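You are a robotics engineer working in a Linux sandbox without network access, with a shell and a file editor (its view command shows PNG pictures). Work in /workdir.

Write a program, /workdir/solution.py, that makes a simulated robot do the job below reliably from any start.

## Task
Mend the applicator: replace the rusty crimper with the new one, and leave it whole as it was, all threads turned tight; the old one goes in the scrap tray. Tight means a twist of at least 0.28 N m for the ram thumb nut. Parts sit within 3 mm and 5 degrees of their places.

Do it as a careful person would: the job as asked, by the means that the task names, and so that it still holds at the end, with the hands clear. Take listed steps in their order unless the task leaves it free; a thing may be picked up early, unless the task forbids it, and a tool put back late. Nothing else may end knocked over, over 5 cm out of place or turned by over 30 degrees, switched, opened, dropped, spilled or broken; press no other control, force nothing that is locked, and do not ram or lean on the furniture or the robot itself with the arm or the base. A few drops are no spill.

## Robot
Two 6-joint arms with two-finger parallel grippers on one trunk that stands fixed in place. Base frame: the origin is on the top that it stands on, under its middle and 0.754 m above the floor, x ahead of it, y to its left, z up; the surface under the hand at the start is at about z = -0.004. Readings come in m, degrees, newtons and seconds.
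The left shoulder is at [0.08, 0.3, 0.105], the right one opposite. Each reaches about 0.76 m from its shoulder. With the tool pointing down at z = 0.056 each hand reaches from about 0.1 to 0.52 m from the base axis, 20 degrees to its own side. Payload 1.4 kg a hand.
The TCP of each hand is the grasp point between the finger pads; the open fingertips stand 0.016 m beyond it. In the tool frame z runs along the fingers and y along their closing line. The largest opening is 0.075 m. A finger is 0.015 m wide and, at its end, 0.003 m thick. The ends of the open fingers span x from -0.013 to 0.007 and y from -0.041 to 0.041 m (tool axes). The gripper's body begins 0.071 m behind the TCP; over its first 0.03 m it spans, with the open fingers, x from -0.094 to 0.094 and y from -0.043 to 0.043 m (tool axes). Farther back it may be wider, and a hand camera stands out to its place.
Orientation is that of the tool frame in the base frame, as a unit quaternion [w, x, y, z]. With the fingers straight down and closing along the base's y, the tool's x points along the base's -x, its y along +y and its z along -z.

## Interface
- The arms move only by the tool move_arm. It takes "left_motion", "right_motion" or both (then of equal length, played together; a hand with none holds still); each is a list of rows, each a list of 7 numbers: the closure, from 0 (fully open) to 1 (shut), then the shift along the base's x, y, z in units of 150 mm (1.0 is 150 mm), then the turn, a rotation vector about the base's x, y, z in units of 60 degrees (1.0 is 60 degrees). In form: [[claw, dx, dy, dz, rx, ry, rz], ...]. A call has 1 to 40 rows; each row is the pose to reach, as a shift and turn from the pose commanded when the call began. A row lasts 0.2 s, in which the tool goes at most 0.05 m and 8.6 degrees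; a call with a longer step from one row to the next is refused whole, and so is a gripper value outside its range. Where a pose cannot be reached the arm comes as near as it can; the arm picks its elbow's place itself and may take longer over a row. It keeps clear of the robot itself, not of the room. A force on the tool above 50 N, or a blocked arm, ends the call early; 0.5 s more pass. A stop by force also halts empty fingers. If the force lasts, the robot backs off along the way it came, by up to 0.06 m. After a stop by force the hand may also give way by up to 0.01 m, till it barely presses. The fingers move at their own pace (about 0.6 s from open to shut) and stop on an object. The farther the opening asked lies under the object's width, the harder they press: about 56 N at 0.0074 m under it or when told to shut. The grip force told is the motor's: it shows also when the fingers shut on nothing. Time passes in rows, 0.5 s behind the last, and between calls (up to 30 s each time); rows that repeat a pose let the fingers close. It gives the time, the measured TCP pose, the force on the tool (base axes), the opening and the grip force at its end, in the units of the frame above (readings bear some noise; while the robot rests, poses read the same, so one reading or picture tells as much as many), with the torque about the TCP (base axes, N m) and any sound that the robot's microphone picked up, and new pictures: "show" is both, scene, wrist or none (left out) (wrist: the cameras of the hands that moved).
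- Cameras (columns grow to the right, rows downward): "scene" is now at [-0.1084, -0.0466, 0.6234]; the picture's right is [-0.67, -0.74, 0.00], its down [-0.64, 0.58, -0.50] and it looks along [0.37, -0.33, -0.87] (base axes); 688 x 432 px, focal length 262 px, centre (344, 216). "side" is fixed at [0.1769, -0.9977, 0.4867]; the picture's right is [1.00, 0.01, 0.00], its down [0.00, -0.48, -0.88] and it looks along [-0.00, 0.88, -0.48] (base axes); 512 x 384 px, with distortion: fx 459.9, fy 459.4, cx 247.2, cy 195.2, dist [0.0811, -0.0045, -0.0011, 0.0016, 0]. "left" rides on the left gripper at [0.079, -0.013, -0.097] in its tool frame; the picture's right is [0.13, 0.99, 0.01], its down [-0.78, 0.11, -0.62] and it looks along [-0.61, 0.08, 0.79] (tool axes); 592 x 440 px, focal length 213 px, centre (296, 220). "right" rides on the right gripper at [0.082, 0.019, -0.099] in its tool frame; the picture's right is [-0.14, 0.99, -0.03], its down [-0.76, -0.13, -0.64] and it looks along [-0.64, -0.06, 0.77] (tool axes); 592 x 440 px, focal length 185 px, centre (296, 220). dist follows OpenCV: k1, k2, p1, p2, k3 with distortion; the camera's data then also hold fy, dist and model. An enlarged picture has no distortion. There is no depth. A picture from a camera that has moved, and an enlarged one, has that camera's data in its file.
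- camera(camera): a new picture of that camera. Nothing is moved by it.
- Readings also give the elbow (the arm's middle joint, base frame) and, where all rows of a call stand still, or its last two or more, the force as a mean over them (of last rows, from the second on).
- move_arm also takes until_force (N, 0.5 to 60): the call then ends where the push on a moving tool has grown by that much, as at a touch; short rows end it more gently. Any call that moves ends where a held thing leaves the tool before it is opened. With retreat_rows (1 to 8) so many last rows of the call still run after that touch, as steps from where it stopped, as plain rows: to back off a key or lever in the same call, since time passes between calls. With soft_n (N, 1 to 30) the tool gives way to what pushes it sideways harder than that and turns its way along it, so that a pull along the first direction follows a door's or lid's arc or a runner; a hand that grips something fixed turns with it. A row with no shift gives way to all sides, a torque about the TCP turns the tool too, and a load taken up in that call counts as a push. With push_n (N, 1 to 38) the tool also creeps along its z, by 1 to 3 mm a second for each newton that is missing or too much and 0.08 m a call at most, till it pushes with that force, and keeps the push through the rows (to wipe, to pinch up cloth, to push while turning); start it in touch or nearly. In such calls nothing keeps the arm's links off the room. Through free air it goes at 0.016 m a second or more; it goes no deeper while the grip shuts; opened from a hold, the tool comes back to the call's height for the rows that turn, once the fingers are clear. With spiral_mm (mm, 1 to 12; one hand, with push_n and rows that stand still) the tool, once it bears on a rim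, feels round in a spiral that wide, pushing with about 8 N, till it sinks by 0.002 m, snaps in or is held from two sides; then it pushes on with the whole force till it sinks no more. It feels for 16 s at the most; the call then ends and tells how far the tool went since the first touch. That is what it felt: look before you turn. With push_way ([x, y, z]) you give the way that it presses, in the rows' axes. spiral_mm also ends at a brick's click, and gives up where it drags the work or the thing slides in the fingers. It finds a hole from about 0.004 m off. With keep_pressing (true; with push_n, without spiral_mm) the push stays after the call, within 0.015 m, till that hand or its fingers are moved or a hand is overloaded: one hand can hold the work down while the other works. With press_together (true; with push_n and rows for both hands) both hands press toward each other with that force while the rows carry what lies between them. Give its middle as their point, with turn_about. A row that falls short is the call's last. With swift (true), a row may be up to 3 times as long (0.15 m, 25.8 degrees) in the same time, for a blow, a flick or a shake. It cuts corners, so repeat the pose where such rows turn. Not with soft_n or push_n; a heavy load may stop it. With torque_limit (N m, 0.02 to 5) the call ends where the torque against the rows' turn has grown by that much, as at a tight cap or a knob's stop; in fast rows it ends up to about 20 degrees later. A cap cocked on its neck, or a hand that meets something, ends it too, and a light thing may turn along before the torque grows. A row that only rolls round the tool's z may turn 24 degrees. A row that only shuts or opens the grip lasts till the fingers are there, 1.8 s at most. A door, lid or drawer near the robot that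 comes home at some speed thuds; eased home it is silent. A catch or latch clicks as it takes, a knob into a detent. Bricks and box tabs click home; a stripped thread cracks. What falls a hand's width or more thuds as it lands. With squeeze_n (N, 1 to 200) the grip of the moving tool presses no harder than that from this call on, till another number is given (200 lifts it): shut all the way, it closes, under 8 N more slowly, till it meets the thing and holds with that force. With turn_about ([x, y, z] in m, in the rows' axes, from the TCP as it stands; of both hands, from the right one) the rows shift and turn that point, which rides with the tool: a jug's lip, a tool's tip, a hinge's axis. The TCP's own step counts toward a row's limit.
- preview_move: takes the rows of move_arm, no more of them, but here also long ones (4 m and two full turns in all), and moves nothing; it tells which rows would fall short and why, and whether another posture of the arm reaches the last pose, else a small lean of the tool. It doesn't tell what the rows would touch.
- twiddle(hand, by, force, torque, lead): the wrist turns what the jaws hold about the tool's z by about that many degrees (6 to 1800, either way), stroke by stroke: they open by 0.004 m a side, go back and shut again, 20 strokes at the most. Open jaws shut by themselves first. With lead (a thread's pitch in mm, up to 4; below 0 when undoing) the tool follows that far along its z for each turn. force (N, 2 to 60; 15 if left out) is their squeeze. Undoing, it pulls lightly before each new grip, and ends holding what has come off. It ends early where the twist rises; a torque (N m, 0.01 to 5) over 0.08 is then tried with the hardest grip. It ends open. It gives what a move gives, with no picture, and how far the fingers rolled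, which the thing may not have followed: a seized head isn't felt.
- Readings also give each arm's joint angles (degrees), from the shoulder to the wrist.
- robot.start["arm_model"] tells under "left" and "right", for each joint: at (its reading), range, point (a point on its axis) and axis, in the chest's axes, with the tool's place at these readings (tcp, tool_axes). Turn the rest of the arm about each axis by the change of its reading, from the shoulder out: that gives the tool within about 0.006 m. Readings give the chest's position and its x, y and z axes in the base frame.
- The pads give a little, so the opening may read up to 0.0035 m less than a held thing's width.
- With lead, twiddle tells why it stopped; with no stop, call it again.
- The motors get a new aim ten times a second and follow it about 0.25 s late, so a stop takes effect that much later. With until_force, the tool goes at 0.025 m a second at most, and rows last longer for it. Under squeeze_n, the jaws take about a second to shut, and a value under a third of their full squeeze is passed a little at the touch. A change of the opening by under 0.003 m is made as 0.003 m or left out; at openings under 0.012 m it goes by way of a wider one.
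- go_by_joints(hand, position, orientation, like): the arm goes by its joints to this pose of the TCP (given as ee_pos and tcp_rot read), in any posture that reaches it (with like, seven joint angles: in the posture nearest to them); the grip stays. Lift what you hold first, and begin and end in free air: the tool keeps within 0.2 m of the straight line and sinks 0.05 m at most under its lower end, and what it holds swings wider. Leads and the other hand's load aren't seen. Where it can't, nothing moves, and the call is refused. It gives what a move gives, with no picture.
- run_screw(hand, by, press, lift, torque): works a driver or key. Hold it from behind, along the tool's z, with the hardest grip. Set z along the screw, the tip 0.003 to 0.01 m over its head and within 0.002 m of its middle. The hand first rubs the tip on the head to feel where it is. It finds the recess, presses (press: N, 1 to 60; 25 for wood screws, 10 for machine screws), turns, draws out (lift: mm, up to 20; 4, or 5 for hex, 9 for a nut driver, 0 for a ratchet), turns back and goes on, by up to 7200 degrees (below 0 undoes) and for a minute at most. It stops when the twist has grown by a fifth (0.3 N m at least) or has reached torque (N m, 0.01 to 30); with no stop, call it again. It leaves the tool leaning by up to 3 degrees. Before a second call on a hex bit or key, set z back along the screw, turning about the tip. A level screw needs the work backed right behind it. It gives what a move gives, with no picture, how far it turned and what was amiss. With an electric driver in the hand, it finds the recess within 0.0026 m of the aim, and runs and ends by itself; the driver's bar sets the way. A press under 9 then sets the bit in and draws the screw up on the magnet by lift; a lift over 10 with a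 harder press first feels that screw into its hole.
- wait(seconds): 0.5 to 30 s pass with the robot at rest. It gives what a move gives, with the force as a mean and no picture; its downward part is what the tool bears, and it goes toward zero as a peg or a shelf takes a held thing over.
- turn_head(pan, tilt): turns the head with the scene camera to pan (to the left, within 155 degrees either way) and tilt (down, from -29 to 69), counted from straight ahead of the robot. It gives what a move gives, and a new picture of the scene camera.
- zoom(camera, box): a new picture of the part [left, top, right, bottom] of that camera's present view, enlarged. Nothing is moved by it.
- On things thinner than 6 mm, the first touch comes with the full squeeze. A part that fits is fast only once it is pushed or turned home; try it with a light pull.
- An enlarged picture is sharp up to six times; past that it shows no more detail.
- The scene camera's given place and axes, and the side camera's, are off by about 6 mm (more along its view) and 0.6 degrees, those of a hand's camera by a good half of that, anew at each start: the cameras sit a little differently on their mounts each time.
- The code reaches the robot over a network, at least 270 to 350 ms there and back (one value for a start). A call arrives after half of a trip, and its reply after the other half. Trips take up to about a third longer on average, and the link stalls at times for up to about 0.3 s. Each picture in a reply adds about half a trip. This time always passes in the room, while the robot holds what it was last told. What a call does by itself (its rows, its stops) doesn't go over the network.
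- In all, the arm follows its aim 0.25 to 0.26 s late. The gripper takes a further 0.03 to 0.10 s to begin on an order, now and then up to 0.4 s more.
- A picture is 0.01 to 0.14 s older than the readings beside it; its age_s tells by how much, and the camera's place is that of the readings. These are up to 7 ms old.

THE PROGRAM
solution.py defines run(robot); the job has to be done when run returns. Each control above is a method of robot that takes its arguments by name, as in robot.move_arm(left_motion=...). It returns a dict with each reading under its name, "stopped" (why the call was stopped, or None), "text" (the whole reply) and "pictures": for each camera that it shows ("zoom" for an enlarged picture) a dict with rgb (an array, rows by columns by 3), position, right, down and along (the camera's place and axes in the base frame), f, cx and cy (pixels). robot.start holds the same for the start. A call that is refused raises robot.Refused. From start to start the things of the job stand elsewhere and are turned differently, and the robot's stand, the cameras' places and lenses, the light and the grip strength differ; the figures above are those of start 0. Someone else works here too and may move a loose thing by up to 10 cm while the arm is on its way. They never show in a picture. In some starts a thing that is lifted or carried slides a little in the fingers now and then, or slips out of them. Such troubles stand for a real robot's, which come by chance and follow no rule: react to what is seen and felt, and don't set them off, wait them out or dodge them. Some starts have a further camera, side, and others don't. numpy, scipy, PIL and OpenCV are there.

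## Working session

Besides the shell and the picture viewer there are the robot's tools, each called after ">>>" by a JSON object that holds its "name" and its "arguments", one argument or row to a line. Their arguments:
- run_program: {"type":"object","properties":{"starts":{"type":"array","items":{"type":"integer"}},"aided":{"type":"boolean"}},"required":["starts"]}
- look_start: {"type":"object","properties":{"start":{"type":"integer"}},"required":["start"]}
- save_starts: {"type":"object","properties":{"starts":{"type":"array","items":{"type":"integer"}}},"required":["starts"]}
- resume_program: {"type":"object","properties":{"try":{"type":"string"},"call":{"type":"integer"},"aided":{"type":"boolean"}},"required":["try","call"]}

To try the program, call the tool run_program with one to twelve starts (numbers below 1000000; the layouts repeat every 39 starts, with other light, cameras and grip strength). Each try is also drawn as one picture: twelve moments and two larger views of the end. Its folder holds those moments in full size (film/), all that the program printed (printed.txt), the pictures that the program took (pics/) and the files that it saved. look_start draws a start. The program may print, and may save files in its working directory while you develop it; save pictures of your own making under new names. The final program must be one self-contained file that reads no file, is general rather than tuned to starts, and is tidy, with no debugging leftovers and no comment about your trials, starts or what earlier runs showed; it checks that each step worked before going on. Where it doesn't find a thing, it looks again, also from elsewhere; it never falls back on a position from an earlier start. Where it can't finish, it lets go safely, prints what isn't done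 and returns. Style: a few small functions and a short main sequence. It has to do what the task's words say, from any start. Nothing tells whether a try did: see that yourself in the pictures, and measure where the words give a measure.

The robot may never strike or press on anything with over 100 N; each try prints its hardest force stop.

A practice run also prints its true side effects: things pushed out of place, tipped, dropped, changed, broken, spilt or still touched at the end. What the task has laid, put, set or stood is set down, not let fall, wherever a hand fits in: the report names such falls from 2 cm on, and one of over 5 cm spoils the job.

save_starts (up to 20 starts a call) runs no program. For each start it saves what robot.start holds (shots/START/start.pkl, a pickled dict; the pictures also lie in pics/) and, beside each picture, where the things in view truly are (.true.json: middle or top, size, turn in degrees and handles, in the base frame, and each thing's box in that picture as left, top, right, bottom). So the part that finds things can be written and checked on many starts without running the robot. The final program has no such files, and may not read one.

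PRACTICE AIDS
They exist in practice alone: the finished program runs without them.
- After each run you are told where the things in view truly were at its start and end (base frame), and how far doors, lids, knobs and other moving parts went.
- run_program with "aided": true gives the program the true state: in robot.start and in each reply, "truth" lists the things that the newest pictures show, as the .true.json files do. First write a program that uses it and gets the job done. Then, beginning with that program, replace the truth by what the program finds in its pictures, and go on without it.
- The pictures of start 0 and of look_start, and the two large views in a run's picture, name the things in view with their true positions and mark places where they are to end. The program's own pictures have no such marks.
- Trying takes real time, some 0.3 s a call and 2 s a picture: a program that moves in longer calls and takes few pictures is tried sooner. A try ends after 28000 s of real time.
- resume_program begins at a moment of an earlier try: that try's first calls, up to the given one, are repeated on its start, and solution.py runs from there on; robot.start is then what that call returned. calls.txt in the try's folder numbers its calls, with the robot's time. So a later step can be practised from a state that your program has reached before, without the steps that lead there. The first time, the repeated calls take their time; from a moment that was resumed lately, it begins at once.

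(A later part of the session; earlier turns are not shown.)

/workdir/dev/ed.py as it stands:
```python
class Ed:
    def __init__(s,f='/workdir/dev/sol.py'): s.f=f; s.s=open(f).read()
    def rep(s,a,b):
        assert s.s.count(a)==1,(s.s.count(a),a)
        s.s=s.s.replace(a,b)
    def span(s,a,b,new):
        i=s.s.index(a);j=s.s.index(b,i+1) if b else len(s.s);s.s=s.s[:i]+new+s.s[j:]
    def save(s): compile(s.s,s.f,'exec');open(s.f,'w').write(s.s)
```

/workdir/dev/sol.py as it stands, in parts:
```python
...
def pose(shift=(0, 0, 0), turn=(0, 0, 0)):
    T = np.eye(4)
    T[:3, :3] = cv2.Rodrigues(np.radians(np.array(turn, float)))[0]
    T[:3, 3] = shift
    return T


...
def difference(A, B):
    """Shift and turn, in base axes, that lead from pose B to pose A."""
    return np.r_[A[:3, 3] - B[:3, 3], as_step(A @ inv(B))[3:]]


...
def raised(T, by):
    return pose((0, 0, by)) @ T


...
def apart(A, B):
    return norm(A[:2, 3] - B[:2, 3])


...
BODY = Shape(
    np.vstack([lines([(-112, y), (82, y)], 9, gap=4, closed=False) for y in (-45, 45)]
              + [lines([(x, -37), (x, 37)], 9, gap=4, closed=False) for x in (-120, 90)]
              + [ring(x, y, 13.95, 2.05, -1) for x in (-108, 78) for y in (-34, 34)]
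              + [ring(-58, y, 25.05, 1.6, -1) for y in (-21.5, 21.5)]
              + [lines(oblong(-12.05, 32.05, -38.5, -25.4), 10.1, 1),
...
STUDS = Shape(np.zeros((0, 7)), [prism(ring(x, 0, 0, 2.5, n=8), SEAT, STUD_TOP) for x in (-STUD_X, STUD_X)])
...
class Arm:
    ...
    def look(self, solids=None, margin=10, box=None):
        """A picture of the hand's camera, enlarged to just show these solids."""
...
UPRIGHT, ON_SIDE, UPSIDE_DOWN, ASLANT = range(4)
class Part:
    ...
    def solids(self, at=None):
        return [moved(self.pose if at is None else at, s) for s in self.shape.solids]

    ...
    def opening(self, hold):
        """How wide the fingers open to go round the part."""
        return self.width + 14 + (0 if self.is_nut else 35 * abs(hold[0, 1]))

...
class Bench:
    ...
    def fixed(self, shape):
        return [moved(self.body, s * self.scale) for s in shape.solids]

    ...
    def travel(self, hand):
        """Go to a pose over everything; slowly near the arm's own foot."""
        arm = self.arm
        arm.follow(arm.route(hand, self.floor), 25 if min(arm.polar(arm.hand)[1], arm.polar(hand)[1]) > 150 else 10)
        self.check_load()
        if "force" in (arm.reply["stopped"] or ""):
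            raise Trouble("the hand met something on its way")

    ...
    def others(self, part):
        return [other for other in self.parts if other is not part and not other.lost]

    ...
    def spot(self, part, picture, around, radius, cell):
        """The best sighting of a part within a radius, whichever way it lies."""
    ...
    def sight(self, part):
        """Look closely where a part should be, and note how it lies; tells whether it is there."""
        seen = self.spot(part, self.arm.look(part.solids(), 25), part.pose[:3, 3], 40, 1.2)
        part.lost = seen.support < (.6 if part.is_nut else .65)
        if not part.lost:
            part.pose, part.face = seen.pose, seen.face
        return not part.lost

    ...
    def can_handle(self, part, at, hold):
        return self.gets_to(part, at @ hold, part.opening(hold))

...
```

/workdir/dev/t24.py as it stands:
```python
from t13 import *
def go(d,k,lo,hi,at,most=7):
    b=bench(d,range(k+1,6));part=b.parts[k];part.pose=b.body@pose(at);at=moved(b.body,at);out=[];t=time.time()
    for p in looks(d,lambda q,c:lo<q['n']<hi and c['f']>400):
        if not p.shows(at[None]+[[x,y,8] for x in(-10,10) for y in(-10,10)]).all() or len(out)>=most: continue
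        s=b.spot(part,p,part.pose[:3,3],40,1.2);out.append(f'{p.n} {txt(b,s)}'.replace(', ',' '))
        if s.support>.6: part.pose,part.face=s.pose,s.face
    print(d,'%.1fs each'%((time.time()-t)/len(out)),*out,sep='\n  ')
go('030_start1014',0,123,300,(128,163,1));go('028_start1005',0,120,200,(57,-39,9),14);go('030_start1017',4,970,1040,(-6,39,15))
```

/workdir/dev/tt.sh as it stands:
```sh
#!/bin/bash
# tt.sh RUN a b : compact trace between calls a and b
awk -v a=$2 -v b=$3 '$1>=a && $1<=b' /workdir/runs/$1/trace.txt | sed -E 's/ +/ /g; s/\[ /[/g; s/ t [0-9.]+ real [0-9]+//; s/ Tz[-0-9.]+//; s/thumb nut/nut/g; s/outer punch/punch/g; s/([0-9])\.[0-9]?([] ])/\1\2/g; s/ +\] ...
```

```bash
cd /workdir/dev; python - <<'E'
from ed import Ed
e=Ed()
e.rep("            nudges = product((-2, 0, 2), (-5, -2.5, 0, 2.5, 5), (0, 180)) if","            turns = (-30, 0, 30) if face == ASLANT else (0, 180)\n            nudges = product((-2, 0, 2), (-5, -2.5, 0, 2.5, 5), turns) if")
e.rep("        screens = self.fixed(STUDS) + [s for p in self.others(part) if p.mounted for s in p.solids()]\n        sightings = []\n","""        stack = [s for p in self.others(part) if p.mounted for s in p.solids()]
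        screens, sightings = self.fixed(BODY)[1:] + self.fixed(STUDS) + stack, []
""")
e.save()
E
python t24.py | grep -v "57 -3\|58 -3"; cd ..; F='r72\|confirm\|> find\|free_place\|settle\|!! [fl]\|> [fl]\|slide'; dev/tt.sh 030_start1015 810 1296 | grep -v "$F" | awk '/r40/{l=$0;next}{if(l)print l; l="";print}' | sed 's/ punch//' | cut -c1-70 | head -50
```

```text
030_start1014
  1.0s each
  124 0.85 f3 [126 163 1 -2 -2 -71]
  127 0.77 f3 [129 162 1 -2 -3 -64]
  157 0.77 f3 [129 161 1 -3 -3 -71]
  160 0.70 f3 [126 164 1 1 1 -124]
  174 0.79 f3 [113 161 1 -9 -9 -82]
  177 0.70 f3 [117 166 1 2 2 -100]
  194 0.70 f3 [117 166 1 2 2 -102]
028_start1005
  1.0s each
030_start1017
  0.3s each
  971 0.52 f0 [-8 29 20 0 0 -94]
  974 0.45 f0 [11 16 23 -44 15 -8]
  977 0.00 fNone False
  978 0.43 f0 [-11 40 8 0 0 67]
  981 0.74 f0 [-6 40 18 -24 19 79]
  990 0.70 f0 [-6 38 20 -26 23 82]
  1002 0.50 f0 [-5 38 22 -25 19 79]
 811 DROPPED 35
 824 spot r40 0.69 face 0 [-74 216 5 -39 3 -10]
 826 choose_hold None
 826 choose_hold None
 826 > push
 828 !! push the punch is out of reach
 843 spot r40 0.89 face 0 [22 29 12 0 -0 -1]
 845 choose_hold None
 845 choose_hold None
 845 > push
 851 follow stopped in row 10 (left hand): the force on the tool chang
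 875 spot r40 0.88 face 0 [20 31 12 -0 -0 -0]
 877 choose_hold None
 877 choose_hold None
 877 > push
 913 spot r40 0.80 face 0 [60 34 13 5 -2 -13]
 915 choose_hold None
 916 choose_hold [45 0 16] yaw 180 tilt 0.0
 916 > push
 931 spot r40 0.75 face 0 [95 19 8 4 8 -31]
 934 choose_hold [0 0 16] yaw 180 tilt 0.0
 935 choose_hold [0 2 16] yaw 178 tilt 7.9
 951 spot r40 0.81 face 0 [95 19 8 3 8 -31]
 954 choose_hold [0 0 16] yaw 180 tilt 0.0
 955 choose_hold [0 2 16] yaw 178 tilt 7.9
 971 spot r40 0.76 face 0 [95 19 8 3 8 -31]
 974 choose_hold [0 0 16] yaw 180 tilt 0.0
 975 choose_hold [0 2 16] yaw 178 tilt 7.9
 991 spot r40 0.75 face 0 [97 21 4 0 0 -38]
 993 choose_hold None
 994 choose_hold [0 2 16] yaw 180 tilt 8.0
1002 spot r40 0.81 face 0 [95 16 9 3 8 -30]
1005 choose_hold [0 0 16] yaw 180 tilt 0.0
1006 choose_hold [0 2 16] yaw 178 tilt 7.9
1024 spot r40 0.83 face 0 [95 19 9 2 9 -31]
1027 choose_hold [0 0 16] yaw 180 tilt 0.0
1028 choose_hold [0 2 16] yaw 178 tilt 7.9
1045 spot r40 0.77 face 0 [95 19 9 4 8 -31]
1048 choose_hold [0 0 16] yaw 180 tilt 0.0
1049 choose_hold [0 2 16] yaw 178 tilt 7.9
1067 spot r40 0.82 face 0 [95 19 9 3 8 -31]
1070 choose_hold [0 0 16] yaw 180 tilt 0.0
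1071 choose_hold [0 2 16] yaw 178 tilt 7.9
1087 spot r40 0.78 face 0 [95 19 8 4 8 -31]
1090 choose_hold [0 0 16] yaw 180 tilt 0.0
1091 choose_hold [0 2 16] yaw 178 tilt 7.9
1108 spot r40 0.76 face 0 [95 19 9 4 8 -31]
1111 choose_hold [0 0 16] yaw 180 tilt 0.0
1112 choose_hold [0 2 16] yaw 178 tilt 7.9
1129 spot r40 0.77 face 0 [95 19 9 4 8 -31]
```

```bash
cd /workdir/dev; python - <<'E'
from ed import Ed
e=Ed()
e.rep("from itertools import product","from itertools import islice, product")
e.rep("< 12 + part.reach / 2","< 15 + part.reach / 4")
e.rep("""        return next((hold for hold in holds if self.can_handle(part, part.pose, hold)), None)
""",'''        """The first of these holds that the hand gets to; after each miss, a later one."""
        usable = (hold for hold in holds if self.can_handle(part, part.pose, hold))
        return [None, *islice(usable, part.misses + 1)][-1]
''')
e.rep("[2 * part.misses:])",")")
e.rep("part.misses == 3:","part.misses % 5 == 4:")
e.rep("if hold is None or part.misses and not part.mounted:","if hold is None or part.misses > 1 and not part.mounted:")
e.rep("        hand, part.misses = part.pose @ hold, part.misses + 1\n","        hand = part.pose @ hold\n")
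e.rep("        arm.opening = part.opening(hold)\n        self.travel(raised(expected","        arm.opening, part.misses = part.opening(hold), part.misses + 1\n        self.travel(raised(expected")
e.save()
E
cd ..; dev/tt.sh 030_start1015 935 1025 | grep r40 | sed 's/ spot punch r40//' | head -12;  dev/tt.sh 030_start1015 1230 1296 | grep "r40\|hold\|close_on\|push" | tail -9; grep -c "!! lay_aside\|!! fetch" runs/030_start101?/trace.txt
```

```text
 943 0.50 face 0 [92 18 12 3 7 -30]
 948 0.79 face 0 [95 19 9 3 8 -30]
 951 0.81 face 0 [95 19 8 3 8 -31]
 963 0.47 face 0 [93 18 13 7 6 -30]
 968 0.74 face 0 [95 18 9 4 8 -30]
 971 0.76 face 0 [95 19 8 3 8 -31]
 983 0.48 face 0 [92 18 11 4 7 -31]
 988 0.76 face 0 [95 18 9 3 9 -30]
 991 0.75 face 0 [97 21 4 0 0 -38]
1002 0.81 face 0 [95 16 9 3 8 -30]
1015 0.51 face 0 [92 18 12 3 7 -31]
1020 0.48 face 0 [-72 207 -2 -0 -0 -7]
1263 spot punch r40 0.77 face 0 [95 19 8 4 8 -31]
1266 choose_hold punch [0 0 16] yaw 180 tilt 0.0
1267 choose_hold punch [0 2 16] yaw 178 tilt 7.9
1275 spot punch r40 0.78 face 0 [94 17 11 4 9 -31]
1281 close_on punch gap -0 [-0 1 16] yaw 180 tilt 7.7
1286 spot punch r40 0.96 face 0 [57 -94 0 0 0 0]
1289 choose_hold punch [0 0 16] yaw 180 tilt 0.0
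1291 spot punch r40 0.89 face 0 [58 -94 -0 0 -0 0]
1295 close_on punch gap -0 [-0 -0 16] yaw 180 tilt 0.4
runs/030_start1014/trace.txt:1
runs/030_start1015/trace.txt:7
runs/030_start1016/trace.txt:5
runs/030_start1017/trace.txt:2
```

```bash
cd /workdir/dev; python - <<'E'
from ed import Ed
e=Ed()
e.span("    def sight(self, part):","        if not part.lost:\n            part.pose, part.face = seen",'''    def sight(self, part, trust=.17):
        """Look closely whether a part is there, and how it lies; trust adds to the support of the expected."""
        seen = self.spot(part, self.arm.look(part.solids(), 25), part.pose[:3, 3], 40, 1.2)
        expected = seen.support > 0 and seen.face == part.face and norm(difference(seen.pose, part.pose)) < 7
        part.lost = seen.support + trust * expected < (.6 if part.is_nut else .65)
''')
e.rep("        if not self.sight(part):\n            return False","        if not self.sight(part, 0):\n            return False")
e.rep("if self.sight(part) and apart(part.pose, first)","if self.sight(part, 0) and apart(part.pose, first)")
e.save()
E
awk 'length>120' sol.py; python -c "import sol"; cd ..; for s in 1016 1017; do grep "!! lay_aside\|!! fetch\|> push" runs/030_start$s/trace.txt | sed -E 's/ +/ /g' | cut -c1-80; done
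```

```text
 126 !! fetch thumb nut the thumb nut is not between the fingers
 177 !! fetch thumb nut the thumb nut is not between the fingers
 207 > push thumb nut t 511.3 real 360
 225 > push thumb nut t 558.1 real 397
 351 > push thumb nut t 862.0 real 667
 511 !! lay_aside thumb nut the thumb nut was not found
 528 > push thumb nut t 1264.4 real 1116
 682 !! lay_aside thumb nut the thumb nut was not found
 837 !! lay_aside thumb nut the thumb nut is not between the fingers
 945 > push clamp plate t 2232.9 real 1892
 963 > push clamp plate t 2269.0 real 1917
 982 > push clamp plate t 2310.9 real 1943
1000 > push clamp plate t 2348.6 real 1967
1308 > push blue spacer t 2998.3 real 2434
1367 > push blue spacer t 3107.7 real 2506
1383 > push blue spacer t 3145.0 real 2527
1401 > push blue spacer t 3189.7 real 2550
1418 > push blue spacer t 3226.0 real 2571
1433 > push blue spacer t 3258.2 real 2590
 648 > push clamp plate t 1447.1 real 1097
 667 > push clamp plate t 1489.4 real 1123
 686 > push clamp plate t 1529.2 real 1149
 706 > push clamp plate t 1570.0 real 1176
1036 !! lay_aside blue spacer the blue spacer was not found
1111 !! lay_aside blue spacer the blue spacer was not found
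```

>>> {"name": "run_program", "arguments": {
  "starts": [1018,1019,1020,1021],
  "aided": true
}}

```text
start 1018: the program ran to its end; ended at 2396 s after 1093 calls; force stops 0; side effects: none; picture: runs/031_start1018/film.png
truly, at the start (base frame, m): crimper middle [0.211, 0.119, 0.013], turned 73.0 degrees; blue spacer middle [0.264, 0.347, 0.042], turned -91.0 degrees; outer punch middle [0.264, 0.332, 0.051], turned -91.0 degrees; clamp plate middle [0.264, 0.347, 0.059], turned -91.0 degrees; ram thumb nut middle [0.265, 0.373, 0.071], turned -91.0 degrees; ram thumb nut middle [0.264, 0.32, 0.072], turned 29.0 degrees; rusty crimper middle [0.264, 0.328, 0.034], turned -91.0 degrees; scrap tray top [0.185, 0.623, 0.001], turned -84.0 degrees; leaflet middle [0.533, 0.344, 0.139], turned -91.0 degrees; anvils bin middle [0.641, -0.287, 0.057], turned -90.0 degrees; crimper rest middle [0.201, 0.135, 0.003], turned -89.0 degrees; dowels bin middle [0.644, -0.125, 0.057], turned -90.0 degrees; spacers bin middle [0.646, 0.037, 0.057], turned -91.0 degrees; scrap tray middle [0.185, 0.623, 0.01], turned -84.0 degrees; guides bin middle [0.653, 0.649, 0.057], turned -91.0 degrees
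truly, at the end (base frame, m): crimper middle [0.211, 0.119, 0.013], turned 73.0 degrees; blue spacer middle [0.357, 0.118, 0.001], turned -90.0 degrees; outer punch middle [0.169, 0.429, 0.001], turned -91.0 degrees; clamp plate middle [0.295, 0.166, 0.001], turned -90.0 degrees; ram thumb nut middle [0.426, 0.235, 0.005], turned 76.0 degrees; ram thumb nut middle [0.336, 0.439, 0.01], turned 76.0 degrees; rusty crimper middle [0.264, 0.329, 0.034], turned -91.0 degrees; scrap tray top [0.185, 0.623, 0.001], turned -84.0 degrees; scrap tray middle [0.185, 0.623, 0.01], turned -84.0 degrees; anvils bin middle [0.641, -0.287, 0.057], turned -90.0 degrees; dowels bin middle [0.644, -0.125, 0.057], turned -90.0 degrees; crimper rest middle [0.201, 0.135, 0.003], turned -89.0 degrees; leaflet middle [0.549, 0.344, 0.139], turned -90.0 degrees; spacers bin middle [0.646, 0.037, 0.057], turned -91.0 degrees
t99:35 t134:21 t155:77 t308:115 t423:35 t458:40 c522:138 c660:26 c686:26 o739:21 o760:22 o782:22 b830:42 b872:146 b1018:63

start 1019: the program ran to its end; ended at 2859 s after 1208 calls; force stops 0; side effects: none; picture: runs/031_start1019/film.png
truly, at the start (base frame, m): crimper middle [0.149, 0.058, 0.015], turned -111.0 degrees; blue spacer middle [0.286, 0.156, 0.038], turned -96.0 degrees; outer punch middle [0.284, 0.143, 0.045], turned -96.0 degrees; clamp plate middle [0.286, 0.156, 0.053], turned -96.0 degrees; ram thumb nut middle [0.288, 0.179, 0.063], turned -96.0 degrees; ram thumb nut middle [0.283, 0.132, 0.063], turned -96.0 degrees; rusty crimper middle [0.284, 0.14, 0.03], turned -96.0 degrees; scrap tray top [0.335, 0.423, 0.003], turned -60.0 degrees; scrap tray middle [0.335, 0.423, 0.012], turned -60.0 degrees; leaflet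 middle [0.566, 0.124, 0.132], turned -97.0 degrees; dowels bin middle [0.621, -0.351, 0.064], turned -95.0 degrees; spacers bin middle [0.637, -0.189, 0.064], turned -96.0 degrees; anvils bin middle [0.604, -0.512, 0.064], turned -95.0 degrees; guides bin middle [0.7, 0.419, 0.064], turned -96.0 degrees; crimper rest middle [0.15, 0.061, 0.005], turned -111.0 degrees; pawls bin middle [0.717, 0.581, 0.064], turned -96.0 degrees
truly, at the end (base frame, m): 
t99:42 t141:54 t195:23 t290:73 t363:88 t451:24 c499:21 c520:FAIL the clamp plate is out of reach o663:FAIL the outer punch is out of reach b1052:41 b1093:81 b1174:23

start 1020: the program ran to its end; ended at 2216 s after 1066 calls; force stops 2, the hardest at 50 N; side effects: none; picture: runs/031_start1020/film.png
truly, at the start (base frame, m): crimper middle [0.28, -0.534, 0.017], turned -97.0 degrees; blue spacer middle [0.271, -0.322, 0.043], turned -88.0 degrees; outer punch middle [0.272, -0.336, 0.051], turned -88.0 degrees; clamp plate middle [0.271, -0.322, 0.059], turned -88.0 degrees; ram thumb nut middle [0.27, -0.296, 0.073], turned -69.0 degrees; ram thumb nut middle [0.273, -0.348, 0.072], turned 106.0 degrees; rusty crimper middle [0.272, -0.34, 0.034], turned -88.0 degrees; scrap tray top [0.216, -0.086, 0.003], turned -134.0 degrees; leaflet middle [0.54, -0.31, 0.139], turned -88.0 degrees; shims bin middle [0.629, 0.325, 0.061], turned -88.0 degrees; crimper rest middle [0.281, -0.53, 0.006], turned -97.0 degrees; pawls bin middle [0.636, 0.163, 0.061], turned -88.0 degrees; scrap tray middle [0.216, -0.086, 0.014], turned -134.0 degrees; guides bin middle [0.643, 0.001, 0.061], turned -88.0 degrees; washers bin middle [0.615, 0.634, 0.061], turned -87.0 degrees; spacers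 bin middle [0.669, -0.611, 0.061], turned -88.0 degrees
truly, at the end (base frame, m): 
t99:61 t160:FAIL the hand did not get to its place t415:145 t560:56 t616:87 c726:41 c767:25 c792:23 o841:43 o884:45 o929:43 b1000:23 b1023:40 b1063:FAIL the blue spacer is not between the fingers

start 1021: the program ran to its end; ended at 3662 s after 1625 calls; force stops 0; side effects: none; picture: runs/031_start1021/film.png
truly, at the start (base frame, m): crimper middle [0.173, -0.549, 0.012], turned 76.0 degrees; blue spacer middle [0.269, -0.334, 0.035], turned -85.0 degrees; outer punch middle [0.27, -0.347, 0.042], turned -85.0 degrees; clamp plate middle [0.269, -0.334, 0.05], turned -85.0 degrees; ram thumb nut middle [0.267, -0.311, 0.061], turned -80.0 degrees; ram thumb nut middle [0.271, -0.358, 0.061], turned -60.0 degrees; rusty crimper middle [0.27, -0.35, 0.027], turned -85.0 degrees; scrap tray top [0.18, -0.051, 0.0], turned -100.0 degrees; leaflet middle [0.536, -0.31, 0.132], turned -85.0 degrees; shims bin middle [0.593, 0.328, 0.056], turned -85.0 degrees; pawls bin middle [0.608, 0.167, 0.056], turned -85.0 degrees; scrap tray middle [0.18, -0.051, 0.01], turned -100.0 degrees; crimper rest middle [0.16, -0.545, 0.002], turned -98.0 degrees; guides bin middle [0.623, 0.005, 0.056], turned -85.0 degrees; washers bin middle [0.563, 0.637, 0.056], turned -84.0 degrees; spacers bin middle [0.681, -0.604, 0.056], turned -85.0 degrees
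truly, at the end (base frame, m): 
t111:85 t196:89 t285:21 t389:50 t439:47 t486:21 c531:25 c556:23 c579:22 o626:22 o648:540 o1188:FAIL the outer punch is out of reach b1400:22 b1422:44 b1466:148
```

```bash
cd /workdir; ls; ls dev; wc -l dev/sol.py
```

```text
dev
pics
runs
shots
solution.py
start0
__pycache__
ba0.pkl
ba0.py
ba1.py
base0.py
cal2.pkl
cal2.py
core0.py
drops.py
drops2.py
drops3.py
drops4.py
e1.py
e2.py
e3.py
ed.py
fing0.py
fing1.py
fric.py
kin0.py
kin1.py
lab.py
m.png
m1.png
m2.png
m_scene.png
m_side.png
mont.py
mv.py
off.py
sol.py
sol_v1.py
sol_v2.py
sol_v3.py
sol_v4.py
sol_v5.py
sol_v6.py
sol_v7.py
sol_v8.py
t10.py
t11.py
t12.py
t13.py
t14.py
t15.py
t16.py
t17.py
t18.py
t19.py
t2.py
t20.py
t21.py
t22.py
t23.py
t24.py
t3.py
t4.py
t5.py
t6.py
t7.py
t8.py
t9.py
tr.sh
truths.py
tt.sh
v.py
v005.pkl
v005b.pkl
v005c.pkl
whole.py
wrap.py
1348 dev/sol.py
```

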